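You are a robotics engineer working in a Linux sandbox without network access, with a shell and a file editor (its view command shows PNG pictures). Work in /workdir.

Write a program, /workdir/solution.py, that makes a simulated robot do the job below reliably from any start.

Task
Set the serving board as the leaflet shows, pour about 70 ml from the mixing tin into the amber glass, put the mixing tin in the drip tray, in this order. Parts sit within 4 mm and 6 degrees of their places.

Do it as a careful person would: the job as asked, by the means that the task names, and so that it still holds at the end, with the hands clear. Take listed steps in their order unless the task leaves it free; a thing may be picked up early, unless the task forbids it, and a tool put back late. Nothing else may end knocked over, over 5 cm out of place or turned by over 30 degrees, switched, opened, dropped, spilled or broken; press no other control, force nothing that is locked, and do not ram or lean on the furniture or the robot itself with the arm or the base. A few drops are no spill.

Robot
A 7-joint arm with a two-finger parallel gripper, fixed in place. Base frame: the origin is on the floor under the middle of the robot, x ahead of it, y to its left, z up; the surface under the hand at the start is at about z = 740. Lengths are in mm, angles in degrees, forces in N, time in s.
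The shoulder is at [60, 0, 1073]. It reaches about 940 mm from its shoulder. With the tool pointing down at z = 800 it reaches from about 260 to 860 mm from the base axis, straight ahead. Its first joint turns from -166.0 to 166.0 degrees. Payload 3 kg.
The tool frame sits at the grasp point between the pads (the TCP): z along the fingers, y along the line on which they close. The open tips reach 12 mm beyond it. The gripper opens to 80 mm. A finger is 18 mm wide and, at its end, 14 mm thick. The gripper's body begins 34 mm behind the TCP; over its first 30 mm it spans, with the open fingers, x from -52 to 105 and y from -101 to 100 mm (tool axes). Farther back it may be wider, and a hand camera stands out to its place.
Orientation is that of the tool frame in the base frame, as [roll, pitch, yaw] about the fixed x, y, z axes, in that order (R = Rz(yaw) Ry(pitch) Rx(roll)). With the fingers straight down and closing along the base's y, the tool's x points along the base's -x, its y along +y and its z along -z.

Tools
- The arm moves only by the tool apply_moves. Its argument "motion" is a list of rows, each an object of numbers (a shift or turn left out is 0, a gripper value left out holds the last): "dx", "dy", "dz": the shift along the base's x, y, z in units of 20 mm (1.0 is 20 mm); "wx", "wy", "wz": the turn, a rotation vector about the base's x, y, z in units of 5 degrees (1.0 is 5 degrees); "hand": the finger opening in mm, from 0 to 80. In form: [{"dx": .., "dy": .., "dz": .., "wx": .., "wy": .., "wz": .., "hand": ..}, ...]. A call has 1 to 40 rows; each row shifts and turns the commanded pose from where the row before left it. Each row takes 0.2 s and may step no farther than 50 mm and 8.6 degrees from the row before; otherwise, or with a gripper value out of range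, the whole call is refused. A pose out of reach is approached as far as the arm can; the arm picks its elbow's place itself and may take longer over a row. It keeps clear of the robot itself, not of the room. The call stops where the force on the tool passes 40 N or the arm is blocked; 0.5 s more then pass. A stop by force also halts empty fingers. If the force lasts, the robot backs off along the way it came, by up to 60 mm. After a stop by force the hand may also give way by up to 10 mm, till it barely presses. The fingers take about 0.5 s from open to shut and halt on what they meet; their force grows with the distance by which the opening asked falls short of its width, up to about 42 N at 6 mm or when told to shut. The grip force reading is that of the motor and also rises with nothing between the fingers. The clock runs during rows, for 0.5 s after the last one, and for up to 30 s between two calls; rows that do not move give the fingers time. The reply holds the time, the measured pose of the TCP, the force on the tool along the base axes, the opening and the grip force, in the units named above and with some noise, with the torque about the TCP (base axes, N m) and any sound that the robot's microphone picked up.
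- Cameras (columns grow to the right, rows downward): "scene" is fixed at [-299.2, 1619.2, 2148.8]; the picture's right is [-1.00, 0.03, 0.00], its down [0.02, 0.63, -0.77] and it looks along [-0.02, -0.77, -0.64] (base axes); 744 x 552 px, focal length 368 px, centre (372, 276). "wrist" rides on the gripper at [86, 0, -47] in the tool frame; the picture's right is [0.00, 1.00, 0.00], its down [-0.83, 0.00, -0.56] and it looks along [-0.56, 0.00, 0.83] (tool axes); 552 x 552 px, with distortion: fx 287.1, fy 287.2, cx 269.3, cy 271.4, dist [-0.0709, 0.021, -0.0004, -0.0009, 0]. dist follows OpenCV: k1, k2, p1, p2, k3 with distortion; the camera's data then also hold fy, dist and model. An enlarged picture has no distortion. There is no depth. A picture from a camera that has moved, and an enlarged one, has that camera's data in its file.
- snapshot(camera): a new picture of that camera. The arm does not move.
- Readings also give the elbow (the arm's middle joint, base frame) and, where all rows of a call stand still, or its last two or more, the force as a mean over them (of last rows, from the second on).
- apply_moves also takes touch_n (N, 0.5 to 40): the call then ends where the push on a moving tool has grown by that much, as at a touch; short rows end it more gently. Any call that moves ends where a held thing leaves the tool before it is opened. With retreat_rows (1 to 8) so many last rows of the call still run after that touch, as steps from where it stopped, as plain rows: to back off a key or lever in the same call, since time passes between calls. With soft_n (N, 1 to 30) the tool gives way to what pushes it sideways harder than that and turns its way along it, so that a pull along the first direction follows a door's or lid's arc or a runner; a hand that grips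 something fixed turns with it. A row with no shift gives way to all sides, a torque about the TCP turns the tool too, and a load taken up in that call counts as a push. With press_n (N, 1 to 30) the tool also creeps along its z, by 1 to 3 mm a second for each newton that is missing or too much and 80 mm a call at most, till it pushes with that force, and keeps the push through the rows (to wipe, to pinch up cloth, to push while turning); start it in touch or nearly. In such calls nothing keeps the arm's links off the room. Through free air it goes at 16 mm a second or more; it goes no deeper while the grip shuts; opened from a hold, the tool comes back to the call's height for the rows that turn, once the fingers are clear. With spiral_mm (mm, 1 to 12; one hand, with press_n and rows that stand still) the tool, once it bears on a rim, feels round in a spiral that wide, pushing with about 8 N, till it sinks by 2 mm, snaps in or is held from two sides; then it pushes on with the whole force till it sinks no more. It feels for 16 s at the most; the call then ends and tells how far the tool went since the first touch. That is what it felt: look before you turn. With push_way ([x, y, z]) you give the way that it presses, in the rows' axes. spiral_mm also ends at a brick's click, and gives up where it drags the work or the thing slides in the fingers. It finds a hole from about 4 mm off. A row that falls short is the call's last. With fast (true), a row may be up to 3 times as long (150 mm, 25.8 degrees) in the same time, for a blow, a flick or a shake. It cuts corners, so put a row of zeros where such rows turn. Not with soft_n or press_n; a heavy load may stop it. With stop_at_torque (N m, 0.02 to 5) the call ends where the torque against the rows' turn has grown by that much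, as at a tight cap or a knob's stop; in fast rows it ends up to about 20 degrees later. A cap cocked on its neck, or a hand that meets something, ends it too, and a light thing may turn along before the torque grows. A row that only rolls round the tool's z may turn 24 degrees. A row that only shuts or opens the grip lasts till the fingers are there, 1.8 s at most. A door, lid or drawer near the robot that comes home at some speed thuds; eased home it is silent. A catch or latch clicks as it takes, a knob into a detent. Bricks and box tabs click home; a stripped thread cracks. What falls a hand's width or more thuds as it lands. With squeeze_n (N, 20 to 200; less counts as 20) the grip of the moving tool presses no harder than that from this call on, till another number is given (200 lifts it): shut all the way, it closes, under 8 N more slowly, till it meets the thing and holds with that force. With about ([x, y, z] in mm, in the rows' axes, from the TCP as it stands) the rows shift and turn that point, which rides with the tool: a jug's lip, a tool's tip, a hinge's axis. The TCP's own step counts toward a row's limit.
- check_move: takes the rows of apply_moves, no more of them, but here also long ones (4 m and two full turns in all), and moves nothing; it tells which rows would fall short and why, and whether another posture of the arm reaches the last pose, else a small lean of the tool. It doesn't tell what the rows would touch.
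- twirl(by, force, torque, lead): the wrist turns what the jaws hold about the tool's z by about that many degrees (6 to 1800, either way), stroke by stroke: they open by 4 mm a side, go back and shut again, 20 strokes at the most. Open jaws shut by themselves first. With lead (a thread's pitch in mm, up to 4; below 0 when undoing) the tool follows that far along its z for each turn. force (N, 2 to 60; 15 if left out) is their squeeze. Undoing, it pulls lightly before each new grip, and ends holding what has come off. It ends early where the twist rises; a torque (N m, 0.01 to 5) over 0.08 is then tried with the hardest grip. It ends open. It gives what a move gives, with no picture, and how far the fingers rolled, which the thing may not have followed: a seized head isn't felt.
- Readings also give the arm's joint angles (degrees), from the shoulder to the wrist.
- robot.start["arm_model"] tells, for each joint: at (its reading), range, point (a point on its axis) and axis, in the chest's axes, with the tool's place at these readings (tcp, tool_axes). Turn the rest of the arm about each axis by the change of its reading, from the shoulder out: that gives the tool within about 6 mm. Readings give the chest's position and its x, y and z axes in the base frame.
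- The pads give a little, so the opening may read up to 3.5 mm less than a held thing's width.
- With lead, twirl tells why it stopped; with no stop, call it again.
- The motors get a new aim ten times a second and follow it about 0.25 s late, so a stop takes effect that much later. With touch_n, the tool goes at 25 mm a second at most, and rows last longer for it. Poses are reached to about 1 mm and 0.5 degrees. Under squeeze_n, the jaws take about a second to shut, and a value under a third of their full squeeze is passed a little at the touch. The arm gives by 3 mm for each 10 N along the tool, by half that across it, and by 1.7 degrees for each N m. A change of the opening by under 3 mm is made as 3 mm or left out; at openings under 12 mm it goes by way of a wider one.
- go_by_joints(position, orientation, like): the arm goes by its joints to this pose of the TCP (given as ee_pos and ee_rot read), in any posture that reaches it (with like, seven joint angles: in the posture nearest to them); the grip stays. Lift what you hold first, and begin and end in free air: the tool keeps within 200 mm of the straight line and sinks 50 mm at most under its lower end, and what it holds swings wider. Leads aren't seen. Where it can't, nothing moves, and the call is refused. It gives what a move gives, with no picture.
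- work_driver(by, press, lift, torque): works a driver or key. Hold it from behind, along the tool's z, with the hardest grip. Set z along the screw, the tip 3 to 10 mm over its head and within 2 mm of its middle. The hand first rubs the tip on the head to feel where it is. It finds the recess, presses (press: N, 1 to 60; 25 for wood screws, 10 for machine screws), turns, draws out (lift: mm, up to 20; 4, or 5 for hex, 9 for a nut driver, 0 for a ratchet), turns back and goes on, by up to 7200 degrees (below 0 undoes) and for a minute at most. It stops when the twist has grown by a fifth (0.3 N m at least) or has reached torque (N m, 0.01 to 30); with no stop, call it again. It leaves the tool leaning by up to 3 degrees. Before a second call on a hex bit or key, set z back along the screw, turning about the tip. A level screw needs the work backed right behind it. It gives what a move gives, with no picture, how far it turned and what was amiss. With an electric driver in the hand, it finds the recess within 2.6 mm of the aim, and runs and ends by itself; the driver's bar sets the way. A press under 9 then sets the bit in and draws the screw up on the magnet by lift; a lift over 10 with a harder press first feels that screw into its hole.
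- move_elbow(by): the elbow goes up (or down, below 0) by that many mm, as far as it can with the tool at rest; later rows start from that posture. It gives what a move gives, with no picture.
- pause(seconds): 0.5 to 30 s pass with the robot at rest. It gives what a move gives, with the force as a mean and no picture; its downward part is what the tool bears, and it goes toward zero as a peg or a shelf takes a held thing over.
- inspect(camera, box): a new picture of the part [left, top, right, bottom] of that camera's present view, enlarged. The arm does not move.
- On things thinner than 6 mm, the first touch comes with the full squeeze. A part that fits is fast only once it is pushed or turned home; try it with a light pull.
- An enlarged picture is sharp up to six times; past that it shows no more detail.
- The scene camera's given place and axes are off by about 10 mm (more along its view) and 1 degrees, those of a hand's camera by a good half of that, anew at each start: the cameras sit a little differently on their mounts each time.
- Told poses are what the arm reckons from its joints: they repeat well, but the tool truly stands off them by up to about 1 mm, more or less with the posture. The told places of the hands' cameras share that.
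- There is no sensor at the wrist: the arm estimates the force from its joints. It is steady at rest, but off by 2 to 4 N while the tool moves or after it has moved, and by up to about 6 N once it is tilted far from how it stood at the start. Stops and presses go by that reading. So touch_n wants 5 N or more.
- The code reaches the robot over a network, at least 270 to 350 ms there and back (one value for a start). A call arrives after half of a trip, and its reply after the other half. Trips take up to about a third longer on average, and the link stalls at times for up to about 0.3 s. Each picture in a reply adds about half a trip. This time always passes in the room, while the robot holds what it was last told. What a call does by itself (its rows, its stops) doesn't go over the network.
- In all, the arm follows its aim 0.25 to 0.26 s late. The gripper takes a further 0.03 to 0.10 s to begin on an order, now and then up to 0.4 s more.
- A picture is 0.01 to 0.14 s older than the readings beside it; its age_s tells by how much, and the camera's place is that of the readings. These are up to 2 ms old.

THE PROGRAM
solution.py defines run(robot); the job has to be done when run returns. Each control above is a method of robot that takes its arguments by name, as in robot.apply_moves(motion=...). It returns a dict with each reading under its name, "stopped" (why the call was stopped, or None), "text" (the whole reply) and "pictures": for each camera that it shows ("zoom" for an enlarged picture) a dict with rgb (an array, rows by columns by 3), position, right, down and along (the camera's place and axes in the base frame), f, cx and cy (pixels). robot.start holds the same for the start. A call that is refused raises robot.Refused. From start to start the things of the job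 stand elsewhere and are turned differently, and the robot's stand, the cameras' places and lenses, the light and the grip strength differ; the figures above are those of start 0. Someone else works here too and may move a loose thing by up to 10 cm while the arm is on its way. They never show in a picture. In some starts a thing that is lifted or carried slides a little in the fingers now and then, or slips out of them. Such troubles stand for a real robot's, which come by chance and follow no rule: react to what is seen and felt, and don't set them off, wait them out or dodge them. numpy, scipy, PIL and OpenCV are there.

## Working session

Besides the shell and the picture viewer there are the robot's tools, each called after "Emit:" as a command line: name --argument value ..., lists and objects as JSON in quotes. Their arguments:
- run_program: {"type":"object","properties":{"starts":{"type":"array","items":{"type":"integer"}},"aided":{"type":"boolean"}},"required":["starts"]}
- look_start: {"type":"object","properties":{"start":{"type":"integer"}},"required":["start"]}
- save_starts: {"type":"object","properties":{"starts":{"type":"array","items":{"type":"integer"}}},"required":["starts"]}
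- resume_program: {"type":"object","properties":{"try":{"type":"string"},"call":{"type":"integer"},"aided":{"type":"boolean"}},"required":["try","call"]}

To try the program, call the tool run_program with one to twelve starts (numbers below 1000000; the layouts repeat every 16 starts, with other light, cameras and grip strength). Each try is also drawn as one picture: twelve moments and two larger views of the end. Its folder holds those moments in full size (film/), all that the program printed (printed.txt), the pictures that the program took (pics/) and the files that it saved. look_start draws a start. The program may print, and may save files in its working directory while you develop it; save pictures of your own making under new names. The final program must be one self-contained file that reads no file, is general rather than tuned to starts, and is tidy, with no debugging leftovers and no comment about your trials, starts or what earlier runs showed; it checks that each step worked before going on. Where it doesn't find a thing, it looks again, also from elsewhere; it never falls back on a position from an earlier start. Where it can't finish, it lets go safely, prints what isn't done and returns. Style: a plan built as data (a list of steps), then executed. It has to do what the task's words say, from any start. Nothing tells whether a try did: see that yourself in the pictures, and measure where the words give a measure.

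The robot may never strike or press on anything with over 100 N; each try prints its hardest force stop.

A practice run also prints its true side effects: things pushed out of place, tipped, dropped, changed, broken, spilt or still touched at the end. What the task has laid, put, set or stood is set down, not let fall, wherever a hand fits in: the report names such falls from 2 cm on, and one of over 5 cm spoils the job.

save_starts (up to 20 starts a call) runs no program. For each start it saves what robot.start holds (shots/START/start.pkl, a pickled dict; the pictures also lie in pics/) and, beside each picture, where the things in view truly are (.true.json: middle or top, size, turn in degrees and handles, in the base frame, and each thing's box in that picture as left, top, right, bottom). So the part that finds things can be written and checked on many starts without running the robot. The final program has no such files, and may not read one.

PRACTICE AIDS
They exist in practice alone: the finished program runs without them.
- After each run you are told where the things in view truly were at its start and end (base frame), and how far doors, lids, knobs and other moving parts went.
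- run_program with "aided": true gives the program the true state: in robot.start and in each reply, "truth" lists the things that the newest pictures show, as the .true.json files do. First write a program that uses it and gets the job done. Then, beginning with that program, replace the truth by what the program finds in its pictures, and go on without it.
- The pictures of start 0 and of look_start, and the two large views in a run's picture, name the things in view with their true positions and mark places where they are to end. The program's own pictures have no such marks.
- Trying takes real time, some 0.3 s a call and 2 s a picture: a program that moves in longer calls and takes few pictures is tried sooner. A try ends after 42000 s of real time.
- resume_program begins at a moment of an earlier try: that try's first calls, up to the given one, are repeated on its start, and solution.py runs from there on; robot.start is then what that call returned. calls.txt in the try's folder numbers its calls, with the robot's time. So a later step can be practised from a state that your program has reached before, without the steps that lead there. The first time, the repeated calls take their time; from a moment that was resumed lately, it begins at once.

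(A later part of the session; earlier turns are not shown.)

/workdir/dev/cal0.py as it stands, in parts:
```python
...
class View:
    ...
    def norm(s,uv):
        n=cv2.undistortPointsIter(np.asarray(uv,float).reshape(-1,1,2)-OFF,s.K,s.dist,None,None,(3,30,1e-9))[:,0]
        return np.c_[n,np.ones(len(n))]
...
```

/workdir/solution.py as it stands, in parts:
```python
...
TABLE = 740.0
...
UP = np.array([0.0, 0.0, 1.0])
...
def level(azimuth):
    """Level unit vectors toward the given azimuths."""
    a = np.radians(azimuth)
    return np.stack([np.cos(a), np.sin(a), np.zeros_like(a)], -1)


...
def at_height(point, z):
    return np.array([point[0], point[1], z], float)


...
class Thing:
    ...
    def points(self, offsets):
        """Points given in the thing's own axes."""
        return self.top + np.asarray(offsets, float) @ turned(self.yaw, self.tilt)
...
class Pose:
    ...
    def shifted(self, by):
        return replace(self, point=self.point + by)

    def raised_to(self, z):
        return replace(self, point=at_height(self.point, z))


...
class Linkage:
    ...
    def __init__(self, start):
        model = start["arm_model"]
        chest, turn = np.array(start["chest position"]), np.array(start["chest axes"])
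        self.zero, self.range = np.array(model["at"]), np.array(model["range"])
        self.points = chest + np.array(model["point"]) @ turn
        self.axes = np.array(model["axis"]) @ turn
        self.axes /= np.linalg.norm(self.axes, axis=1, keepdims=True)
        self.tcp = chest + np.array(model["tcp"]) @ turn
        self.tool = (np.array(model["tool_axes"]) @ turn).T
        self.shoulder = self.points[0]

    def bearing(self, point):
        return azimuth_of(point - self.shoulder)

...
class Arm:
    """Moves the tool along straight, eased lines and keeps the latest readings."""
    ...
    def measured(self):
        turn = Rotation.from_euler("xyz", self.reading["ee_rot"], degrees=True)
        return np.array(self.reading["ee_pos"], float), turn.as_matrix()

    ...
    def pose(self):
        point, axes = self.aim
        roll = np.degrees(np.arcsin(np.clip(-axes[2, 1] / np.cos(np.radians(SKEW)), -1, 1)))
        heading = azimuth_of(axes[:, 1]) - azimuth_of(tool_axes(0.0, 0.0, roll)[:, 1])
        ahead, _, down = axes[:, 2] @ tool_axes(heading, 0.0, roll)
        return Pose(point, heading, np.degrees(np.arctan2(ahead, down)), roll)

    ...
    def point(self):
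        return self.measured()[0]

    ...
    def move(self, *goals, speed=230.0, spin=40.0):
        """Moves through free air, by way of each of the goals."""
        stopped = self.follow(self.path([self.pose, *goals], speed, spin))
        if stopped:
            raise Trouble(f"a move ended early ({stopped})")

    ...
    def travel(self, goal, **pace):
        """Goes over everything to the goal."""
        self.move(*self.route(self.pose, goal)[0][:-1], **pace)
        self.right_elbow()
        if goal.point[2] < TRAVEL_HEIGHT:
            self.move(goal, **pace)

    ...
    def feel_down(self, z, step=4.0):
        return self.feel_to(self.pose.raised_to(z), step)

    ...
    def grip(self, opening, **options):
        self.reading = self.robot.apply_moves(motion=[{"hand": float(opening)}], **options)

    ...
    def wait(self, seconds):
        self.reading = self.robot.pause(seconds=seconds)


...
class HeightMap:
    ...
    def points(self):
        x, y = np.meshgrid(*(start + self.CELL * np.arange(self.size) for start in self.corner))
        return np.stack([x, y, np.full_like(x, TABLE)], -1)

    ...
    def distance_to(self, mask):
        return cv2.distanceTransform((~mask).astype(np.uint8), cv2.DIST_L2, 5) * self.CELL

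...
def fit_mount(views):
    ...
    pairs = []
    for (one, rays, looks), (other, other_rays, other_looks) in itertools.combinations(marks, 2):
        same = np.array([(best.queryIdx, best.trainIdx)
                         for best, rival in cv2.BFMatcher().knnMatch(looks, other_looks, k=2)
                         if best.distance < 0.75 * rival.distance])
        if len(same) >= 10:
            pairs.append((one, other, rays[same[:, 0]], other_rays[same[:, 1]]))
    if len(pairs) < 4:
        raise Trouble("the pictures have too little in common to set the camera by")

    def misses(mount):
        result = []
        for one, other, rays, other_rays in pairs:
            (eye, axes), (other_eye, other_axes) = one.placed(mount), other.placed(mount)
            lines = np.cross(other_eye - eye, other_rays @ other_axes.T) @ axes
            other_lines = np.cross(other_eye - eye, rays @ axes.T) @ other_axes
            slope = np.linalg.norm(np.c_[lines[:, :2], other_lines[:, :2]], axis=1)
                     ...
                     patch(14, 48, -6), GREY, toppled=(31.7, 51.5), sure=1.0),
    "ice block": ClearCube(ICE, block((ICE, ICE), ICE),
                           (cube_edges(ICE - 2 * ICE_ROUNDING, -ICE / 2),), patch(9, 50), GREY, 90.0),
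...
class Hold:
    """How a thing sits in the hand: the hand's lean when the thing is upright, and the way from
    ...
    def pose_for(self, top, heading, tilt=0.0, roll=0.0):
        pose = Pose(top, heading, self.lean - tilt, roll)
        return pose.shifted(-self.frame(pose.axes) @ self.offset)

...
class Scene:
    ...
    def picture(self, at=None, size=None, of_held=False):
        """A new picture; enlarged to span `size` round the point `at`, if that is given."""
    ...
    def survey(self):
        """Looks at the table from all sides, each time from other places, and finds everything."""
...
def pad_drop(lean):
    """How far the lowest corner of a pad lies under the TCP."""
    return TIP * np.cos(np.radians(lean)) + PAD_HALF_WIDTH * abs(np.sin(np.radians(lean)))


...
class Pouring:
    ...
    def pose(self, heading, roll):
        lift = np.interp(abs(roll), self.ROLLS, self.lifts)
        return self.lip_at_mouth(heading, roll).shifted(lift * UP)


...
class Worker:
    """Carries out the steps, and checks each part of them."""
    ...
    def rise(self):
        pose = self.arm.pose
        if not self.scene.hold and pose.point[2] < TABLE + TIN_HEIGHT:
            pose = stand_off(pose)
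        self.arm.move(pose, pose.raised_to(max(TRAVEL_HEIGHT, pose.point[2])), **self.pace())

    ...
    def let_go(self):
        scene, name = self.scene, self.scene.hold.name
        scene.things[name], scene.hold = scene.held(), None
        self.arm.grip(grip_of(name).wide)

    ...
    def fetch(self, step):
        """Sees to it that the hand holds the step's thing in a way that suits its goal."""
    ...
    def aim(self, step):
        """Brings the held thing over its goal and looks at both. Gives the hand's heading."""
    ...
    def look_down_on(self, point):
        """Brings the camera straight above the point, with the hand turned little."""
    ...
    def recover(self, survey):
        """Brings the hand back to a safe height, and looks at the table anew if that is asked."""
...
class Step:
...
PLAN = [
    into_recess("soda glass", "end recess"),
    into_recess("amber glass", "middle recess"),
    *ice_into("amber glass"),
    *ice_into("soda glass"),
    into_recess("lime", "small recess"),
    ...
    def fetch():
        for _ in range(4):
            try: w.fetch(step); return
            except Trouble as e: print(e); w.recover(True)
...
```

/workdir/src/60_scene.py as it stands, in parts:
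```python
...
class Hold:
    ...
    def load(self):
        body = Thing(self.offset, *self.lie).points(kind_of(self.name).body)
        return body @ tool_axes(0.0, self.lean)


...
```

```bash
cd /workdir; cat > dev/dropshow.py <<'E'
import sys,glob,pickle,numpy as np,collections
def wrap(a,p): return (a+p/2)%p-p/2
G=collections.defaultdict(list)
for f in sorted(sum([glob.glob(f'/workdir/runs/{a}*/drops.pkl') for a in sys.argv[1].split(',')],[])):
    for r in pickle.load(open(f,'rb')):
        b=r['before']; gone=b['centre'][2]<830
        d=np.subtract(r['after']['centre'],r['rd']['ee_pos'] if gone else b['centre'])[:2]; h=np.radians(r['H'])
        G[(r['base'],str(r['v']))].append((d@[np.cos(h),np.sin(h)],d@[-np.sin(h),np.cos(h)],wrap(r['after']['yaw']-r['H'],90),r['rd']['gripper_force'],gone,r['rd']['opening'],r['rd'].get('op0',0)))
for k in sorted(G):
    a=np.array(G[k]); r=np.hypot(a[:,0],a[:,1])
    print(k[0],k[1].replace("'",'').ljust(52),len(a),'sd',a[:,:3].std(0).round(1),'bad',int(((r>3.5)|(abs(a[:,2])>5)).sum()),'gone',int(a[:,4].sum()))
    if len(sys.argv)>2: print('    ',' '.join(f"{np.hypot(x,y):.0f}{'*'*int(g)}/{F:.0f}N"+(f'/{t:.0f}d' if abs(t)>2.5 else '') for x,y,t,F,g,*_ in a))
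E
python dev/dropshow.py 019 v; python - <<'E'
import pickle
for s in (0,7,3):
    print(s,[(r['v']['relax'],r['rd']['op0'],r['rd']['opening'],r['rd']['gripper_force']) for r in pickle.load(open(f'/workdir/runs/019_start{s}/drops.pkl','rb'))[:14]])
E
```

```text
0 {relax: 27.8, wait: 1.0}                             22 sd [3.8 2.1 0.7] bad 2 gone 0
     0/42N 0/42N 0/21N 0/21N 1/42N 0/42N 0/42N 0/21N 0/37N 9/20N 1/18N 0/19N 0/37N 0/37N 18/22N/3d 2/23N 1/22N 1/22N 2/22N 0/22N 2/22N 0/21N
0 {relax: 28.2, wait: 1.0, lean: 30.0, depth: 3.1}     21 sd [3.9 3.  0.5] bad 4 gone 2
     0*/0N 0/21N 0/21N 0/21N 1*/0N 0/42N 0/21N 10/20N 0/18N 0/18N 0/18N 0/19N 1/37N 0/22N 2/22N 5/22N 11/22N 0/22N 17/22N 0/22N 0/22N
0 {relax: 28.2, wait: 1.0, open: step}                 21 sd [4.9 5.8 1.6] bad 6 gone 6
     0*/0N 15*/0N 0/21N 2/21N 0*/0N 1*/0N 0/22N 2*/0N 4/37N/6d 10/19N 1/19N 0/19N 2*/0N 26/37N 0/22N 13/22N 1/22N 3/22N 0/22N 15/22N/3d 0/22N
0 {relax: 28.2, wait: 1.0}                             23 sd [0.7 3.2 1.2] bad 3 gone 7
     1*/0N 1*/0N 1/22N 10/21N 0/21N 1*/0N 12*/0N 0/21N 1*/0N 2*/0N 2/19N/5d 0/19N 0/18N 2*/0N 0/18N 0/23N 0/21N 0/22N 1/22N 0/22N 0/22N 0/22N 0/22N
0 {relax: 28.2}                                        23 sd [4.  2.1 0.5] bad 3 gone 8
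     1*/0N 0*/0N 0*/0N 2/21N 0/21N 0*/0N 1*/0N 0/21N 2*/0N 2*/0N 0/18N 15/18N 0/18N 2*/0N 15/18N 0/22N 4/22N 0/22N 0/22N 0/22N 0/22N 0/22N 1/22N
0 {relax: 28.6, wait: 1.0}                             23 sd [5.  3.7 0.5] bad 4 gone 10
     1*/0N 1*/0N 0/42N 0/42N 0/42N 0*/0N 1*/0N 0/42N 2*/0N 1/37N 0/37N 0/36N 0/37N 15*/0N 2*/0N 14*/0N 16*/0N 0/22N 0/22N 1/21N 1*/0N 14/22N 0/22N
0 {relax: 29.3}                                        22 sd [1.4 4.  1.3] bad 5 gone 22
     0*/0N 0*/0N 1*/0N 0*/0N 1*/0N 1*/0N 3*/0N 2*/0N 3*/0N 2*/0N 1*/0N 2*/0N 4*/0N 2*/0N 1*/0N 4*/0N 6*/0N/6d 2*/0N 15*/0N 5*/0N 3*/0N 3*/0N
1 {relax: 27.8, wait: 1.0}                             2 sd [0.  3.3 0.5] bad 1 gone 0
     1/42N 6/22N
1 {relax: 28.2, wait: 1.0, lean: 30.0, depth: 3.1}     3 sd [0.9 1.6 0.5] bad 0 gone 0
     3/42N 1/42N 2/22N
1 {relax: 28.2, wait: 1.0, open: step}                 3 sd [0.2 0.6 0. ] bad 0 gone 2
     1*/0N 0*/0N 0/22N
1 {relax: 28.2, wait: 1.0}                             3 sd [0.9 0.2 0.5] bad 0 gone 2
     0*/0N 2*/0N 0/22N
1 {relax: 28.2}                                        3 sd [1.7 0.4 0. ] bad 1 gone 2
     1*/0N 3*/0N 4/22N
1 {relax: 28.6, wait: 1.0}                             3 sd [0.6 0.2 0. ] bad 0 gone 3
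     0*/0N 1*/0N 0*/0N
1 {relax: 29.3}                                        2 sd [1.  0.1 0. ] bad 0 gone 2
     2*/0N 1*/0N
0 [(28.2, 28.1, 28.1, 0.0), (28.2, 28.1, 28.1, 0.1), (28.6, 28.1, 28.1, 0.1), (28.2, 28.1, 28.1, 0.0), (28.2, 28.3, 28.3, 0.0), (27.8, 28.1, 28.1, 41.9), (29.3, 28.1, 29.3, 0.1), (28.2, 28.1, 28.1, 0.1), (28.2, 28.1, 28.1, 0.0), (28.6, 28.1, 28.1, 0.1), (28.2, 28.1, 28.1, 0.0), (28.2, 28.8, 28.8, 21.4), (27.8, 28.1, 28.1, 41.8), (29.3, 28.3, 29.3, 0.1)]
7 [(28.2, 28.5, 28.5, 22.1), (28.2, 28.5, 28.5, 22.6), (28.6, 28.5, 28.5, 0.0), (28.2, 28.5, 28.5, 22.0), (28.2, 28.5, 28.5, 22.1), (27.8, 28.5, 28.5, 22.0), (29.3, 28.5, 29.6, 0.0), (28.2, 28.5, 28.5, 21.6), (28.2, 28.5, 28.5, 21.3), (28.6, 28.5, 28.5, 0.0), (28.2, 28.5, 28.5, 21.7), (28.2, 28.9, 28.9, 22.0), (27.8, 28.5, 28.5, 22.7), (29.3, 28.5, 28.5, 0.0)]
3 [(28.2, 28.3, 28.3, 0.0), (28.2, 28.3, 28.3, 0.0), (28.6, 28.3, 28.3, 0.1), (28.2, 28.3, 28.3, 0.1), (28.2, 29.0, 29.0, 18.5), (27.8, 28.3, 28.3, 36.9), (29.3, 28.3, 29.4, 0.0), (28.2, 28.3, 28.3, 0.2), (28.2, 28.3, 28.3, 0.2), (28.6, 29.0, 29.0, 37.3), (28.2, 28.3, 28.3, 37.2), (28.2, 29.0, 29.0, 18.2), (27.8, 29.0, 29.0, 19.5), (29.3, 29.0, 29.0, 0.1)]
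```

```bash
cd /workdir; python - <<'E'
import pickle,glob,numpy as np
from scipy.spatial.transform import Rotation as R
rows=[]
for f in sorted(glob.glob('runs/01[89]*/drops.pkl')):
    out=[]
    for r in pickle.load(open(f,'rb')):
        if r['base']: continue
        b=r['before']; gone=b['centre'][2]<830
        d=np.subtract(r['after']['centre'],r['rd']['ee_pos'] if gone else b['centre'])[:2]; h=np.radians(r['H'])
        A=R.from_euler('xyz',r['rd']['ee_rot'],degrees=True).as_matrix()
        roll=np.degrees(np.arcsin(A[2,1])); pitch=np.degrees(np.arcsin(A[2,0]))-r['v'].get('lean',0)
        out.append(f"{d@[np.cos(h),np.sin(h)]:.0f},{d@[-np.sin(h),np.cos(h)]:.0f}|{roll:.1f},{pitch:.1f}|{r['rd']['ee_pos'][2]-882:.1f}")
    print(f[5:16],'  '.join(out[:44]))
E
```

```text
018_start1/ 0,0|0.1,0.0|1.9  0,0|0.1,0.0|0.7  0,0|0.1,0.0|1.0  0,0|0.1,0.0|0.2  -1,0|0.1,0.0|0.3  -0,-15|0.1,0.0|0.0  0,0|0.1,0.0|-0.6  -1,0|0.1,0.0|-0.3  -0,-1|0.1,0.0|-1.1  0,0|0.1,0.1|-0.4  0,0|-0.0,0.0|1.1  0,0|-0.1,0.2|-0.8  -1,-1|0.1,0.3|-1.2  -0,-1|0.1,0.3|-1.1  1,-1|0.1,0.3|-1.1  -1,0|0.1,0.3|-1.3  0,0|0.1,0.3|-1.5  1,0|0.1,-0.0|-1.6  0,0|0.1,0.0|-2.0  0,0|0.1,0.0|-1.1  0,0|-0.2,-0.1|-0.2  0,0|-0.0,0.2|-1.9
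018_start21 
018_start7/ 14,-1|0.1,0.2|2.1  -3,-5|0.2,-0.2|0.8  1,1|-0.0,0.1|0.7  0,0|0.0,0.0|0.3  0,0|-0.0,-0.1|0.1  0,0|0.1,0.0|0.1  0,0|0.1,0.0|0.1  0,0|0.1,-0.1|-0.3  1,0|0.0,0.0|-0.4  0,0|-0.0,0.1|-1.3  -1,-1|0.1,0.2|0.5  0,0|0.1,0.0|-0.9  0,0|0.1,0.1|-0.3  0,0|-0.0,0.0|-1.0  0,0|0.0,-0.1|-1.1  -13,13|0.0,0.1|-1.5  1,-1|0.1,0.0|-2.0  1,-1|-0.0,0.3|-1.7  0,0|-0.0,0.1|-2.1  0,-3|-0.1,0.1|-1.5  0,0|0.2,0.1|-0.6  17,-0|0.2,0.1|-1.5  1,-3|0.1,0.1|-2.2  0,-1|0.4,0.1|-2.3  1,-1|0.2,0.2|-2.1  0,0|0.2,0.3|-2.4  1,-2|0.2,0.2|-2.9  0,0|0.2,0.1|-2.6  11,-14|0.2,0.1|-2.4  11,-11|0.2,0.2|-2.7
019_start0/ -1,0|0.2,0.1|0.9  -0,0|0.2,0.1|0.9  1,-1|0.2,0.1|0.1  -0,0|0.2,0.1|0.1  0,-0|-0.0,-0.2|3.3  0,0|0.2,0.0|0.0  -0,0|0.2,0.0|-0.2  -0,-0|0.2,0.0|-0.4  1,0|0.2,0.0|-0.6  0,-0|0.2,0.0|-0.6  -1,15|0.2,0.0|-0.7  0,0|-0.2,-0.0|2.1  0,0|0.1,-0.2|-0.6  -0,0|0.1,-0.2|-1.2  0,-0|0.1,-0.2|-1.6  -1,0|0.1,-0.2|-1.6  0,0|0.1,-0.2|-1.4  0,0|0.1,-0.2|-1.9  0,0|-0.1,0.0|0.5  0,0|0.2,-0.3|-1.9  0,-1|0.1,0.0|-2.3  -2,-2|0.1,0.0|-2.5  -1,-10|0.1,0.0|-2.6  0,0|0.1,-0.1|-3.0  0,-2|0.1,-0.1|-2.8  0,0|0.1,0.1|0.1  0,0|-0.0,-0.1|-2.6  0,0|-0.0,-0.1|-3.4  0,0|-0.0,-0.1|-3.6  0,0|-0.0,-0.1|-3.8  0,0|-0.0,-0.1|-4.2  1,-0|-0.1,0.1|3.5  -0,-1|0.2,0.1|1.2  1,-0|0.2,0.1|0.7  0,0|0.2,0.0|0.8  1,0|0.2,0.0|0.4  0,-0|0.2,0.0|0.1  0,0|0.2,0.0|-0.2  0,0|0.1,0.0|2.8  0,0|0.1,0.1|-0.6  1,-0|0.1,0.1|-0.2  1,0|0.1,0.0|-0.8  0,-12|0.1,0.0|-0.9  1,0|0.1,0.0|-1.2
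019_start3/ 0,2|0.0,-0.1|0.8  -0,1|0.0,-0.1|0.4  -1,1|0.0,-0.1|0.1  0,2|0.0,-0.2|0.1  0,0|-0.2,-0.1|3.0  0,0|0.1,0.0|0.0  2,2|0.1,0.0|-0.2  -0,2|-0.1,0.2|-0.4  -0,2|-0.1,0.2|-0.6  1,1|-0.1,0.2|-1.0  4,2|-0.1,0.1|-0.8  0,0|-0.2,0.1|2.0  -0,9|-0.1,0.2|-1.9  -1,2|-0.1,0.0|-1.5  0,0|-0.1,-0.1|-2.1  -2,0|-0.1,-0.1|-1.8  0,0|-0.1,-0.2|-1.8  8,7|-0.3,0.1|-2.2  0,0|-0.1,0.1|0.4  -1,-0|-0.1,-0.1|-2.9  1,1|-0.1,0.1|-2.8  15,0|-0.1,0.2|-2.9  0,0|-0.0,0.0|-3.3  0,0|0.0,0.1|-3.5  1,1|-0.1,0.2|-3.5  0,0|-0.1,-0.1|-0.3  0,0|0.2,0.1|-3.7  2,-1|-0.3,0.0|-3.5  0,0|-0.4,0.2|-4.2  0,0|-0.3,0.1|-4.0  0,0|0.1,0.2|-4.4  0,0|-0.3,0.1|-4.4  0,0|-0.0,-0.2|1.1  1,4|0.0,-0.2|0.9  1,1|0.3,0.1|0.8  1,2|0.1,0.0|0.5  -11,-10|0.2,-0.2|0.4  1,2|0.2,0.0|-0.2  -0,1|-0.0,-0.3|3.0  0,0|0.3,-0.2|0.3  1,2|0.3,-0.1|-0.3  -11,-10|0.3,-0.1|-0.5  0,0|0.1,0.0|-0.6  1,1|0.1,0.1|-0.9
019_start7/ 0,0|-0.0,0.1|0.8  0,0|-0.0,0.1|0.1  14,0|0.0,0.1|0.3  0,0|-0.1,0.2|0.2  0,0|-0.0,0.1|2.6  18,-1|0.0,0.2|0.1  -0,-0|-0.1,-0.2|0.0  4,-0|0.1,0.2|-0.2  0,0|0.0,0.1|-1.3  12,-11|0.2,0.2|-0.6  9,-9|0.1,0.1|-0.9  1,-1|0.0,0.3|1.8  -2,1|0.1,0.3|-1.7  -2,4|0.1,0.3|-1.4  0,0|0.1,0.2|-1.7  0,0|-0.0,0.1|-2.1  0,0|0.2,-0.1|-2.3  -1,-1|0.1,-0.1|-2.3  5,-0|0.3,0.2|0.6  -1,-1|0.1,0.3|-2.7  -0,-6|0.2,0.2|-2.6  0,0|-0.0,0.2|-3.1  1,0|0.2,0.3|-3.3  0,0|-0.0,0.3|-3.3  3,2|0.1,0.2|-3.4  8,-8|0.3,0.2|-0.7  -1,-1|0.2,0.3|-3.7  -2,-1|0.1,-0.1|-3.7  0,0|-0.0,-0.1|-4.1  0,0|0.0,0.0|-3.9  -1,-1|0.4,0.0|-4.5  0,0|-0.3,0.1|3.5  1,1|-0.4,0.1|0.5  -1,15|-0.5,0.2|0.1  0,0|-0.4,0.2|-0.1  0,0|-0.4,0.0|0.0  -1,-1|-0.5,0.0|-0.4  0,0|-0.4,0.2|-0.6  12,-12|-0.3,0.2|2.3  0,0|-0.6,0.1|-0.6  -3,-4|-0.5,-0.1|-0.3  0,0|-0.5,0.2|-0.7  0,0|-0.6,0.1|-0.8  -10,10|-0.6,-0.1|-0.6
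```

```bash
cd /workdir
cat runs/017_start21/pics/$(ls runs/017_start21/pics | grep json | sed -n 12p); python - <<'E'
import pickle
L=pickle.load(open('/workdir/runs/017_start21/log.pkl','rb'))
r=L[20]; print({k:v for k,v in r['pic'].items() if k!='rgb'}); print(r['reading'])
E
```

```text
{"position": [276.6, 697.5, 1199.3], "right": [0.8889, -0.4581, 0.0055], "down": [-0.4571, -0.886, 0.0769], "along": [-0.0304, -0.0709, -0.9971], "f": 287.1, "cx": 269.3, "cy": 271.4, "fy": 287.2, "dist": [-0.0709, 0.021, -0.0004, -0.0009, 0], "model": "radial", "age_s": 0.091}{'position': array([406.4, 783.8, 978.2]), 'right': array([ 0.7075, -0.7067,  0.0056]), 'down': array([-0.6866, -0.6853,  0.2432]), 'along': array([-0.168 , -0.1759, -0.97  ]), 'f': 582.5, 'cx': 274.6, 'cy': 63.3, 'age_s': 0.122}
{'stopped': None, 'text': "t: 127.6\nee_pos: [361.3, 737.9, 904.8]\nee_rot: [179.7, -20.1, 45.1]\ncontact_force: [-0.2, -0.1, 0.3]\nft_torque: [0.27, -0.33, 0.16]\nopening: 77.9\ngripper_force: 0.0\njoint angles: [59.2, 48.2, 12.9, 77.1, -27.3, 39.6, -139.9]\nelbow: [191.9, 257.9, 1224.0]\njoints allow a turn about the tool's z of: [290.0, -80.0]\nchest position: [0.0, 0.0, 1073.0]\nchest axes: [[1.0, 0.0, 0.0], [0.0, 1.0, 0.0], [0.0, 0.0, 1.0]]", 't': 127.6, 'ee_pos': [361.3, 737.9, 904.8], 'ee_rot': [179.7, -20.1, 45.1], 'contact_force': [-0.2, -0.1, 0.3], 'ft_torque': [0.27, -0.33, 0.16], 'opening': 77.9, 'gripper_force': 0.0, 'joint angles': [59.2, 48.2, 12.9, 77.1, -27.3, 39.6, -139.9], 'elbow': [191.9, 257.9, 1224.0], "joints allow a turn about the tool's z of": [290.0, -80.0], 'chest position': [0.0, 0.0, 1073.0], 'chest axes': [[1.0, 0.0, 0.0], [0.0, 1.0, 0.0], [0.0, 0.0, 1.0]]}
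```

```bash
cd /workdir; cat > dev/drop2.py <<'E'

# ---- drop experiment 2: levelling ----
import pickle as _pk, traceback as _tb
def run(robot):
    res=[]
    try: _go(robot,res)
    except Exception: print(_tb.format_exc()[-300:])
    _pk.dump(res,open('drops.pkl','wb')); print(len(res))
def _cubes(arm): return [t for t in arm.reading['truth'] if t['name']=='ice block']
def _near(arm,p): return min(_cubes(arm),key=lambda t:np.linalg.norm(np.array(t['centre'])-p))
def _go(robot,res):
    w=Worker(robot); arm,scene=w.arm,w.scene; scene.survey()
    step=replace(PLAN[2],onto='board',at=(0,0,200.))
    for _ in range(4):
        try: w.fetch(step); break
        except Trouble as e: w.recover(True)
    name=scene.hold.name
    room=scene.room(name); free=room.distance_to(~scene.table|(room.heights>0))
    P=room.points(); reach=np.hypot(P[...,0]-60,P[...,1]); free[(reach<380)|(reach>700)]=0
    tall=room.distance_to(room.heights>800); k=np.minimum(free*1.9,tall).argmax(); S=P.reshape(-1,3)[k]
    H=arm.linkage.bearing(S)+170
    p=scene.hold.pose_for(S+29*UP,H); arm.travel(p.raised_to(1050)); arm.move(p.shifted(20*UP)); arm.feel_down(p.point[2]-1); w.let_go(); w.rise()
    def cam():
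        p=robot.snapshot(camera='wrist')['pictures']['wrist']; return np.array([p['right'],p['down'],p['along']]).T
    def rows(turn,shift=np.zeros(3)):
        arm.reading=robot.apply_moves(motion=[dict(zip(("dx","dy","dz","wx","wy","wz"),np.r_[shift/20,turn/5].tolist()))])
    w.look_down_on(S); scene.picture(); arm.move(Pose(S+150*UP,H,0.))
    at=S+14.5*UP
    for i in range(N):
        v=VARIANTS[i%len(VARIANTS)]
        try:
            c=_near(arm,at); top=at_height(c['centre'],TABLE+29)
            hold=Hold('ice block',v.get('lean',0.),np.array([0,0,v.get('depth',6.)]))
            p=hold.pose_for(top,H+wrap(c['yaw']-H,90))
            arm.aim=arm.measured(); arm.move(p.shifted(28*UP),p,speed=200.)
            arm.grip(0); op=arm.opening
            C=cam(); u=C[2].copy(); u[0]=0; u/=np.linalg.norm(u); roll0=np.degrees(C[2,0])
            q=hold.pose_for(S,H).raised_to(TABLE+128+pad_drop(hold.lean)+2.5)
            arm.move(p.shifted(30*UP),q); errs=[]
            for it in range(5):
                C=cam(); e=np.degrees(np.cross(C@u,UP)); errs.append([e@level(H),e@level(H+90)])
                if abs(np.array(errs[-1])).sum()<0.04 or it==4: break
                rows(e*v.get('gain',1.))
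            before=_near(arm,arm.point); rd={k:arm.reading[k] for k in('opening','gripper_force','ee_pos','ee_rot')}
            arm.grip(48); arm.wait(0.5)
            after=_near(arm,at_height(before['centre'],at[2])); at=np.array(after['centre'])
            res.append(dict(v=v,base=0,before=before,after=after,rd=rd,H=H,errs=errs,op=op,roll0=roll0))
        except Trouble as e: arm.grip(48); arm.wait(1.); arm.aim=arm.measured(); arm.move(arm.pose.raised_to(900.))
E
cat src/*.py dev/drop2.py > solution.py; cat >> solution.py <<'E'
N=30
VARIANTS=[dict()]
E
python -m py_compile solution.py
```

```text
(no output)
```

Emit:
run_program --starts '[0,7,1,5]' --aided true

```text
start 0: the program ran to its end; ended at 579 s after 476 calls; force stops 0; side effects: none; picture: runs/020_start0/film.png
truly, at the start (base frame, mm): serving board middle [634.0, 179.0, 752.0], turned -86.0 degrees; amber glass middle [755.0, 392.0, 810.0], turned -177.0 degrees; soda glass middle [752.0, 201.0, 810.0], turned -73.0 degrees; ice block middle [478.0, 461.0, 758.0], turned -104.0 degrees; ice block middle [463.0, 403.0, 758.0], turned -104.0 degrees; ice block middle [536.0, 447.0, 758.0], turned -104.0 degrees; ice block middle [522.0, 389.0, 758.0], turned -104.0 degrees; ice block middle [594.0, 433.0, 758.0], turned -104.0 degrees; ice block middle [580.0, 374.0, 758.0], turned -104.0 degrees; cone strainer middle [482.0, -71.0, 758.0], turned 7.0 degrees; garnish lime middle [449.0, 139.0, 752.0], turned 168.0 degrees; mixing tin middle [564.0, -85.0, 803.0], turned 4.0 degrees; serve drips top [797.0, 37.0, 744.0], turned 173.0 degrees
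truly, at the end (base frame, mm): serving board middle [634.0, 179.0, 752.0], turned -86.0 degrees; amber glass middle [755.0, 392.0, 810.0], turned -177.0 degrees; soda glass middle [752.0, 201.0, 810.0], turned -73.0 degrees; ice block middle [478.0, 461.0, 758.0], turned -104.0 degrees; ice block middle [487.0, 247.0, 754.0], turned -160.0 degrees; ice block middle [536.0, 447.0, 758.0], turned -104.0 degrees; ice block middle [522.0, 389.0, 758.0], turned -104.0 degrees; ice block middle [594.0, 433.0, 758.0], turned -104.0 degrees; ice block middle [580.0, 374.0, 758.0], turned -104.0 degrees; cone strainer middle [482.0, -71.0, 758.0], turned 7.0 degrees; garnish lime middle [449.0, 139.0, 752.0], turned 168.0 degrees; serve drips top [797.0, 37.0, 744.0], turned 173.0 degrees; ice tray middle [529.0, 418.0, 744.0], turned -104.0 degrees; strainer rest middle [472.0, -7.0, 760.0], turned -67.0 degrees; drip tray middle [797.0, 37.0, 746.0], turned 173.0 degrees; whiskey stones box middle [485.0, -155.0, 753.0], turned -90.0 degrees
30

start 7: the program ran to its end; ended at 557 s after 485 calls; force stops 0; side effects: none; picture: runs/020_start7/film.png
truly, at the start (base frame, mm): serving board middle [307.0, 477.0, 752.0], turned -45.0 degrees; amber glass middle [358.0, 640.0, 810.0], turned 65.0 degrees; soda glass middle [209.0, 409.0, 810.0], turned -72.0 degrees; ice block middle [71.0, 580.0, 758.0], turned -45.0 degrees; ice block middle [113.0, 537.0, 758.0], turned -45.0 degrees; ice block middle [113.0, 622.0, 758.0], turned -45.0 degrees; ice block middle [156.0, 580.0, 758.0], turned -45.0 degrees; ice block middle [156.0, 665.0, 758.0], turned -45.0 degrees; ice block middle [198.0, 622.0, 758.0], turned -45.0 degrees; cone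 strainer middle [604.0, 387.0, 762.0], turned -120.0 degrees; garnish lime middle [402.0, 527.0, 752.0], turned -49.0 degrees; mixing tin middle [495.0, 304.0, 803.0], turned -42.0 degrees; serve drips top [595.0, 419.0, 744.0], turned 140.0 degrees
truly, at the end (base frame, mm): serving board middle [307.0, 477.0, 752.0], turned -45.0 degrees; amber glass middle [358.0, 640.0, 810.0], turned 65.0 degrees; soda glass middle [209.0, 409.0, 810.0], turned -72.0 degrees; ice block middle [71.0, 580.0, 758.0], turned -45.0 degrees; ice block middle [113.0, 537.0, 758.0], turned -45.0 degrees; ice block middle [113.0, 622.0, 758.0], turned -45.0 degrees; ice block middle [301.0, 293.0, 754.0], turned -48.0 degrees; ice block middle [156.0, 665.0, 758.0], turned -45.0 degrees; ice block middle [198.0, 622.0, 758.0], turned -45.0 degrees; cone strainer middle [604.0, 387.0, 762.0], turned -120.0 degrees; garnish lime middle [402.0, 527.0, 752.0], turned -49.0 degrees; mixing tin middle [495.0, 304.0, 803.0], turned -42.0 degrees; serve drips top [595.0, 419.0, 744.0], turned 140.0 degrees; strainer rest middle [382.0, 240.0, 760.0], turned -45.0 degrees; whiskey stones box middle [488.0, 127.0, 753.0], turned -45.0 degrees; bitters box middle [566.0, 205.0, 756.0], turned -45.0 degrees
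30

start 1: the program ran to its end; ended at 487 s after 368 calls; force stops 0; side effects: none; picture: runs/020_start1/film.png
truly, at the start (base frame, mm): serving board middle [294.0, 494.0, 752.0], turned -44.0 degrees; amber glass middle [437.0, 513.0, 810.0], turned 166.0 degrees; soda glass middle [277.0, 720.0, 810.0], turned -124.0 degrees; ice block middle [21.0, 585.0, 758.0], turned -47.0 degrees; ice block middle [62.0, 541.0, 758.0], turned -47.0 degrees; ice block middle [65.0, 626.0, 758.0], turned -47.0 degrees; ice block middle [106.0, 582.0, 758.0], turned -47.0 degrees; ice block middle [109.0, 667.0, 758.0], turned -47.0 degrees; ice block middle [150.0, 623.0, 758.0], turned -47.0 degrees; cone strainer middle [409.0, 332.0, 762.0], turned 112.0 degrees; garnish lime middle [239.0, 346.0, 752.0], turned -57.0 degrees; mixing tin middle [161.0, 459.0, 803.0], turned -100.0 degrees; serve drips top [538.0, 378.0, 744.0], turned -46.0 degrees
truly, at the end (base frame, mm): serving board middle [294.0, 494.0, 752.0], turned -44.0 degrees; amber glass middle [437.0, 513.0, 810.0], turned 166.0 degrees; soda glass middle [277.0, 720.0, 810.0], turned -124.0 degrees; ice block middle [431.0, 251.0, 754.0], turned -156.0 degrees; ice block middle [62.0, 541.0, 758.0], turned -47.0 degrees; ice block middle [65.0, 626.0, 758.0], turned -47.0 degrees; ice block middle [106.0, 582.0, 758.0], turned -47.0 degrees; ice block middle [109.0, 667.0, 758.0], turned -47.0 degrees; ice block middle [150.0, 623.0, 758.0], turned -47.0 degrees; cone strainer middle [416.0, 331.0, 758.0], turned 91.0 degrees; garnish lime middle [239.0, 346.0, 752.0], turned -57.0 degrees; mixing tin middle [161.0, 459.0, 803.0], turned -100.0 degrees; serve drips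 top [538.0, 378.0, 744.0], turned -46.0 degrees; strainer rest middle [346.0, 276.0, 760.0], turned -45.0 degrees; whiskey stones box middle [453.0, 163.0, 753.0], turned -45.0 degrees; bitters box middle [530.0, 240.0, 756.0], turned -45.0 degrees
28

start 5: the program ran to its end; ended at 437 s after 326 calls; force stops 6, the hardest at 70 N; side effects: none; picture: runs/020_start5/film.png
truly, at the start (base frame, mm): serving board middle [263.0, 641.0, 752.0], turned -42.0 degrees; amber glass middle [361.0, 737.0, 810.0], turned 19.0 degrees; soda glass middle [181.0, 568.0, 810.0], turned 33.0 degrees; ice block middle [21.0, 766.0, 758.0], turned -51.0 degrees; ice block middle [59.0, 719.0, 758.0], turned -51.0 degrees; ice block middle [68.0, 803.0, 758.0], turned -51.0 degrees; ice block middle [106.0, 757.0, 758.0], turned -51.0 degrees; ice block middle [115.0, 841.0, 758.0], turned -51.0 degrees; ice block middle [152.0, 794.0, 758.0], turned -51.0 degrees; cone strainer middle [449.0, 425.0, 762.0], turned -78.0 degrees; garnish lime middle [257.0, 479.0, 752.0], turned -52.0 degrees; mixing tin middle [440.0, 550.0, 803.0], turned 73.0 degrees; serve drips top [519.0, 648.0, 744.0], turned -45.0 degrees
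truly, at the end (base frame, mm): 
ter['centre'])
  File "solution.py", line 1697, in _near
    def _near(arm,p): return min(_cubes(arm),key=lambda t:np.linalg.norm(np.array(t['centre'])-p))
                             ~~~^^^^^^^^^^^^^^^^^^^^^^^^^^^^^^^^^^^^^^^^^^^^^^^^^^^^^^^^^^^^^^^^^^
ValueError: min() iterable argument is empty

17
```

```bash
cd /workdir; cat > dev/dropshow2.py <<'E'
import pickle,glob,sys,numpy as np
for f in sorted(glob.glob(f'runs/{sys.argv[1]}*/drops.pkl')):
    out=[]; L=pickle.load(open(f,'rb'))
    for r in L:
        d=np.subtract(r['after']['centre'],r['before']['centre'])[:2]; h=np.radians(r['H']); e=r['errs'][-1]
        out.append((f"[{d@[np.cos(h),np.sin(h)]:.0f},{d@[-np.sin(h),np.cos(h)]:.0f}]" if np.hypot(*d)>1.5 else '')+f"{e[0]*100:.0f},{e[1]*100:.0f}")
    print(f[5:16],' '.join(out))
    if len(sys.argv)>2:
        for r in L[:4]: print('    ',np.round(r['errs'],2).tolist())
E
python dev/dropshow2.py 020 v
```

```text
020_start0/ 11,0 30,12 5,-1 [1,2]5,0 1,9 1,0 2,-3 -24,4 [-2,-0]9,-2 27,13 -27,42 -5,-3 [1,-5]-6,-1 -1,11 -2,-2 [-1,-4]-7,-1 [2,0]-13,-19 2,46 [-12,-13]31,-38 [2,-4]41,29 [-1,-3]22,-14 15,-19 [-10,-9]28,-33 [12,-12]-10,43 [5,-4]-27,5 37,-18 20,-20 [12,-12]2,48 -9,13 -8,-0
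     [[0.14, 0.0], [0.14, -0.0], [0.14, -0.0], [-0.33, 0.19], [0.11, 0.0]]
     [[-0.12, -0.02], [-0.12, -0.02], [-0.11, -0.02], [-0.12, -0.02], [0.3, 0.12]]
     [[0.07, -0.0], [0.08, -0.01], [-0.4, 0.19], [0.05, -0.01], [0.05, -0.01]]
     [[0.06, 0.0], [0.06, 0.0], [0.06, 0.0], [0.05, -0.0], [0.05, 0.0]]
020_start1/ 4,3 3,0 5,-1 [-0,-3]-4,-0 3,-27 -0,1 -1,0 -2,2 0,1 -2,0 0,1 -0,1 -2,-2 -3,0 -1,2 -3,0 4,-0 [-1,4]3,2 9,-2 -1,1 -42,-10 [2,-1]6,-2 [0,-2]-21,2 7,31 [-0,-3]-32,0 10,28 -30,-9 16,2
     [[0.04, 0.04], [0.04, 0.02], [0.04, 0.03], [0.04, 0.03], [0.04, 0.03]]
     [[0.03, 0.0]]
     [[0.05, 0.0], [0.05, -0.01], [0.05, -0.01], [0.05, -0.01], [0.05, -0.01]]
     [[-0.05, 0.01], [-0.04, -0.0], [-0.04, -0.0], [-0.04, -0.0], [-0.04, -0.0]]
020_start5/ 24,1 [9,9]9,5 9,7 [-8,9]12,4 26,-0 [0,2]27,-1 [-18,-18]21,1 -19,-1 [-0,-2]27,2 [-1,2]28,-0 -24,12 [1,3]14,25 [-32,-1]2,-27 1,-1 -1,2 2,0 [0,2]4,1
     [[0.25, 0.01], [-0.25, -0.05], [-0.24, -0.05], [0.24, 0.01], [0.24, 0.01]]
     [[-0.27, 0.01], [0.1, 0.05], [0.1, 0.04], [0.09, 0.05], [0.09, 0.05]]
     [[0.08, 0.09], [0.09, 0.07], [0.09, 0.08], [0.09, 0.07], [0.09, 0.07]]
     [[-0.42, 0.01], [0.12, 0.05], [0.11, 0.04], [0.12, 0.04], [0.12, 0.04]]
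020_start7/ 34,21 -14,-10 [-9,-8]6,-10 -26,-1 [13,12]-17,12 [-11,1]2,-24 6,-8 [2,1]-27,41 24,-24 -13,-15 [4,-0]13,-26 [-1,-2]29,-13 -27,2 -22,-13 -11,-25 23,-9 [2,1]-10,18 [9,-9]1,1 -26,3 [1,-5]27,22 -33,-22 -32,3 9,-42 -6,16 -24,-24 3,25 22,19 [2,-1]-30,1 -31,-23 -23,5
     [[-0.06, -0.09], [-0.05, -0.1], [-0.05, -0.1], [-0.05, -0.1], [0.34, 0.21]]
     [[-0.14, -0.09], [-0.14, -0.1], [0.36, -0.13], [-0.12, 0.39], [-0.14, -0.1]]
     [[0.05, -0.1], [0.06, -0.1], [0.06, -0.1], [0.08, 0.41], [0.06, -0.1]]
     [[-0.29, 0.0], [0.23, -0.03], [0.22, -0.03], [-0.26, -0.01], [-0.26, -0.01]]
```

```bash
cd /workdir
python -c "import mujoco" 2>&1 | tail -1; sed -n 272,276p runs/017_start21/calls.txt | cut -c1-150
python - <<'E'
import pickle
s=pickle.load(open('/workdir/shots/5/start.pkl','rb'))
import numpy as np
m={k:np.array(v).tolist() for k,v in s['arm_model'].items()}
open('/workdir/dev/armmodel.py','w').write('\n_MODEL='+repr(m)+'\n')
E
cat > dev/shake0.py <<'E'

import traceback as _tb
def run(robot):
    try: _go(robot)
    except Exception: print(_tb.format_exc()[-500:])
def _setup(robot,glass='soda glass'):
    class R:
        start=dict({'chest position':[0,0,1073.],'chest axes':np.eye(3),'ee_pos':[0,0,0],'ee_rot':[0,0,0]},arm_model=_MODEL); Refused=robot.Refused
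        def __getattr__(s,k): return getattr(robot,k)
    arm=Arm(R()); arm.wait(0.5); arm.aim=arm.measured(); T=robot.snapshot(camera='wrist')['truth']
    g=[t for t in T if t['name']==glass][0]; b=[t for t in T if t['name']=='serving board'][0]
    G=np.array(g['centre']); H=b['yaw']+90*round(wrap(arm.linkage.bearing(G)+180-b['yaw'])/90)
    p=Hold(glass,0.,20*UP).pose_for(G+70*UP,H); arm.grip(78); arm.travel(p.shifted(40*UP)); arm.feel_down(p.point[2]); arm.grip(0); arm.move(p.shifted(165*UP),speed=100.)
    def state(tag):
        T=arm.reading['truth']; g=[t for t in T if t['name']==glass][0]; pt,A=arm.measured(); A=A*[1,-1,-1]
        cs=sorted([t for t in T if t['name']=='ice block' and np.linalg.norm(np.subtract(t['centre'],g['centre']))<50],key=lambda t:np.subtract(t['centre'],g['centre'])@A[:,2])
        print(tag.ljust(14),'  '.join('%+.0f,%+.0f/%+.0f'%(*(np.subtract(t['centre'],g['centre'])@A)[:2],wrap(t['yaw']-arm.pose.heading,90)) for t in cs),'| g',g['tilt'],np.round((g['centre']-pt)@A).astype(int).tolist())
    def rows(steps,**k):
        arm.reading=robot.apply_moves(motion=[dict(dx=float(s[0]/20),dy=float(s[1]/20)) for s in steps],**k); arm.aim=(arm.aim[0]+np.sum(steps,0),arm.aim[1])
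        if arm.reading['stopped']: print(arm.reading['stopped'][:60]); arm.aim=arm.measured()
    return arm,arm.pose,state,rows
E
cat src/*.py dev/armmodel.py dev/shake0.py > solution.py; cat >> solution.py <<'E'
def _go(robot):
    arm,P,state,rows=_setup(robot); state('start'); X,Y=level(P.heading),level(P.heading+90)
    def tilt(a,wait=1.):
        arm.move(replace(P,lean=a),spin=10.); arm.wait(wait); state(f'tilt {a}')
    for a in (3,5,6,7,8,10,14,20): tilt(a)
    tilt(0)
    for v in (20,28,36,44):
        rows([-X*v*s for s in (.2,.4,.6,.8,1,1)]); state(f'stop {v}'); arm.move(P,speed=60.)
    tilt(-20); tilt(0)
    for v in (36,44):
        rows([X*v*s for s in (.2,.4,.6,.8,1,1)]); state(f'stop {v}'); arm.move(P,speed=60.)
    for D,n in ((X,'x'),(Y,'y'),(X,'x')):
        for A in (30,48):
            pos=np.r_[0,np.linspace(A,0,38)*(-1.)**np.arange(38)/2,0]
            rows([D*d for d in np.diff(pos)]); state(f'shake {n} {A}')
E
python -m py_compile solution.py
```

```text
272 532.9 s apply_moves
273 535.4 s apply_moves
274 535.7 s inspect
275 537.8 s apply_moves
276 544.2 s apply_moves
```

Emit:
resume_program --try "017_start21" --call 274 --aided true

```text
start 21: the program ran to its end; ended at 597 s after 30 calls; force stops 0; side effects: serve clear is still touched; picture: runs/021_start21/film.png
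truly, at the start (base frame, mm): serving board middle [263.0, 641.0, 752.0], turned -42.0 degrees; amber glass middle [361.0, 737.0, 810.0], turned 19.0 degrees; soda glass middle [181.0, 568.0, 810.0], turned 33.0 degrees; ice block middle [21.0, 766.0, 758.0], turned -51.0 degrees; ice block middle [59.0, 719.0, 758.0], turned -51.0 degrees; ice block middle [68.0, 803.0, 758.0], turned -51.0 degrees; ice block middle [106.0, 757.0, 758.0], turned -51.0 degrees; ice block middle [115.0, 841.0, 758.0], turned -51.0 degrees; ice block middle [152.0, 794.0, 758.0], turned -51.0 degrees; cone strainer middle [449.0, 425.0, 762.0], turned -78.0 degrees; garnish lime middle [257.0, 479.0, 752.0], turned -52.0 degrees; mixing tin middle [440.0, 550.0, 803.0], turned 73.0 degrees; serve drips top [519.0, 648.0, 744.0], turned -45.0 degrees
truly, at the end (base frame, mm): serving board middle [263.0, 641.0, 752.0], turned -42.0 degrees; amber glass middle [285.0, 634.0, 822.0], turned 127.0 degrees; soda glass middle [188.0, 678.0, 987.0], turned 126.0 degrees; ice block middle [286.0, 636.0, 836.0], turned -133.0 degrees; ice block middle [192.0, 682.0, 944.0], turned 58.0 degrees; ice block middle [193.0, 684.0, 973.0], turned 48.0 degrees; ice block middle [193.0, 684.0, 1002.0], turned 49.0 degrees; cone strainer middle [449.0, 425.0, 762.0], turned -78.0 degrees; garnish lime middle [257.0, 479.0, 752.0], turned -52.0 degrees; mixing tin middle [440.0, 550.0, 803.0], turned 73.0 degrees; serve drips top [519.0, 648.0, 744.0], turned -45.0 degrees; ice tray middle [87.0, 780.0, 744.0], turned -51.0 degrees; strainer rest middle [346.0, 417.0, 760.0], turned -45.0 degrees; drip tray middle [519.0, 648.0, 746.0], turned -45.0 degrees
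start          +0,+3/+10  -0,+5/-0  +0,-6/-1 | g 0 [1, 0, -51]
tilt 3         +1,+3/+10  -0,+4/-0  +0,-6/-1 | g 3 [1, 1, -51]
tilt 5         +0,+4/+10  -0,+5/-0  +1,-6/-1 | g 5 [0, 0, -51]
tilt 6         +0,+4/+10  -0,+5/-0  +1,-5/-1 | g 6 [0, 0, -51]
tilt 7         -0,+3/+10  -4,+4/+1  -4,-5/-0 | g 7 [0, 1, -50]
tilt 8         -0,+4/+10  -5,+4/+1  -5,-5/-0 | g 8 [0, 0, -51]
tilt 10        +0,+4/+11  -5,+4/+1  -4,-5/-0 | g 10 [1, 0, -50]
tilt 14        -0,+4/+11  -5,+4/+1  -8,+1/+1 | g 14 [0, 0, -50]
tilt 20        -6,+0/+11  -8,+0/-0  -9,-0/+2 | g 20 [1, 0, -50]
tilt 0         -6,-0/+10  -8,-0/-1  -9,-1/+1 | g 1 [0, 1, -50]
stop 20        -6,-0/+10  -8,-0/-0  -8,-0/+1 | g 0 [0, 1, -50]
stop 28        -7,+0/+10  -8,+0/-0  -9,+0/+1 | g 0 [1, 0, -50]
Traceback (most recent call last):
  File "solution.py", line 1693, in run
    try: _go(robot)
         ~~~^^^^^^^
  File "solution.py", line 1718, in _go
    rows([-X*v*s for s in (.2,.4,.6,.8,1,1)]); state(f'stop {v}'); arm.move(P,speed=60.)
                                                                   ~~~~~~~~^^^^^^^^^^^^^
  File "solution.py", line 265, in move
    raise Trouble(f"a move ended early ({stopped})")
<run_path>.Trouble: a move ended early (the arm fell short)
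```

```bash
cd /workdir; sed -i 's/arm.move(p.shifted(165\*UP),speed=100.)/arm.move(p.shifted(200*UP),speed=100.); arm.move(replace(arm.pose,point=arm.linkage.at_reach(arm.pose.point,540.)),speed=100.)/' dev/shake0.py
cat src/*.py dev/armmodel.py dev/shake0.py > solution.py; cat >> solution.py <<'E'
def _go(robot):
    arm,P,state,rows=_setup(robot); state('start'); X,Y=level(P.heading),level(P.heading+90)
    def tilt(a,wait=0.5):
        arm.move(replace(P,lean=a),spin=20.); arm.wait(wait); state(f'tilt {a}')
    def shake(D,A,n,tag,**k):
        pos=np.r_[0,np.linspace(A,0,n)*(-1.)**np.arange(n)/2,0]
        rows([D*d for d in np.diff(pos)],**k); state(f'shake {tag} {A}')
    for A in (20,30,40,50):
        shake(Y,A,38,'y')
    for A in (30,40,50):
        shake(X,A,38,'x')
    tilt(-22); tilt(0)
    for v in (20,28,36,44):
        rows([-X*v*s for s in (.25,.5,.75,1)]); state(f'stop {v}'); arm.move(P,speed=60.)
    tilt(22); tilt(0)
    shake(X,50,38,'x'); shake(X,80,38,'x',fast=True); shake(Y,80,38,'y',fast=True); shake(X,120,38,'x',fast=True)
E
python -m py_compile solution.py
```

```text
(no output)
```

Emit:
resume_program --try "017_start21" --call 274 --aided true

```text
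start 21: the program ran to its end; ended at 690 s after 36 calls; force stops 0; side effects: serve clear is still touched; picture: runs/022_start21/film.png
truly, at the start (base frame, mm): serving board middle [263.0, 641.0, 752.0], turned -42.0 degrees; amber glass middle [361.0, 737.0, 810.0], turned 19.0 degrees; soda glass middle [181.0, 568.0, 810.0], turned 33.0 degrees; ice block middle [21.0, 766.0, 758.0], turned -51.0 degrees; ice block middle [59.0, 719.0, 758.0], turned -51.0 degrees; ice block middle [68.0, 803.0, 758.0], turned -51.0 degrees; ice block middle [106.0, 757.0, 758.0], turned -51.0 degrees; ice block middle [115.0, 841.0, 758.0], turned -51.0 degrees; ice block middle [152.0, 794.0, 758.0], turned -51.0 degrees; cone strainer middle [449.0, 425.0, 762.0], turned -78.0 degrees; garnish lime middle [257.0, 479.0, 752.0], turned -52.0 degrees; mixing tin middle [440.0, 550.0, 803.0], turned 73.0 degrees; serve drips top [519.0, 648.0, 744.0], turned -45.0 degrees
truly, at the end (base frame, mm): serving board middle [263.0, 641.0, 752.0], turned -42.0 degrees; amber glass middle [285.0, 634.0, 822.0], turned 127.0 degrees; soda glass middle [171.0, 528.0, 1022.0], turned 125.0 degrees; ice block middle [176.0, 530.0, 978.0], turned 111.0 degrees; ice block middle [174.0, 529.0, 1007.0], turned -158.0 degrees; ice block middle [168.0, 526.0, 1036.0], turned -137.0 degrees; cone strainer middle [449.0, 425.0, 762.0], turned -78.0 degrees; garnish lime middle [257.0, 479.0, 752.0], turned -52.0 degrees; mixing tin middle [440.0, 550.0, 803.0], turned 73.0 degrees; serve drips top [519.0, 648.0, 744.0], turned -45.0 degrees; strainer rest middle [346.0, 417.0, 760.0], turned -45.0 degrees; ice tray middle [87.0, 780.0, 744.0], turned -51.0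 degrees
start          -0,+5/-0  +1,-6/-1 | g 0 [0, 0, -50]
shake y 20     -1,-3/-0  -0,-9/-3 | g 0 [0, 0, -50]
shake y 30     -1,-6/+1  -0,-4/+2 | g 0 [1, 0, -50]
shake y 40     -2,+5/+1  -3,+4/-4 | g 0 [0, 0, -50]
shake y 50     -1,+3/+4  -1,+4/+2 | g 0 [0, 0, -50]
shake x 30     -1,+1/+3  -1,+1/+3 | g 0 [1, 0, -51]
shake x 40     -6,-2/+9  -7,-3/+23 | g 0 [1, 1, -51]
shake x 50     -6,+2/+1  -6,-0/+26 | g 0 [1, 0, -50]
tilt -22       +7,+0/+3  +6,+1/+25 | g 22 [1, 0, -50]
tilt 0         +8,+0/+3  +6,+0/+24 | g 0 [1, 0, -50]
stop 20        +8,+0/+3  +6,+0/+24 | g 0 [1, 0, -50]
stop 28        +9,-0/+3  +7,-0/+24 | g 0 [1, 0, -50]
stop 36        +4,+1/+3  +2,+1/+24 | g 0 [0, 0, -50]
stop 44        -3,+1/+3  -6,+2/+24 | g 0 [1, 0, -51]
tilt 22        -8,-1/+2  -7,-2/+22 | g 22 [1, 0, -50]
tilt 0         -8,+0/+2  -7,-1/+21 | g 0 [1, 0, -50]
shake x 50     -6,+2/+4  -6,+0/+16 | g 0 [1, 0, -50]
shake x 80     -6,+2/+2  -6,+1/+7 | g 0 [1, 0, -51]
shake y 80     -1,+7/+1  -2,+6/-6 | g 0 [0, 0, -51]
shake x 120    -3,+2/-26  +3,-1/-5 | g 0 [1, -1, -50]
```

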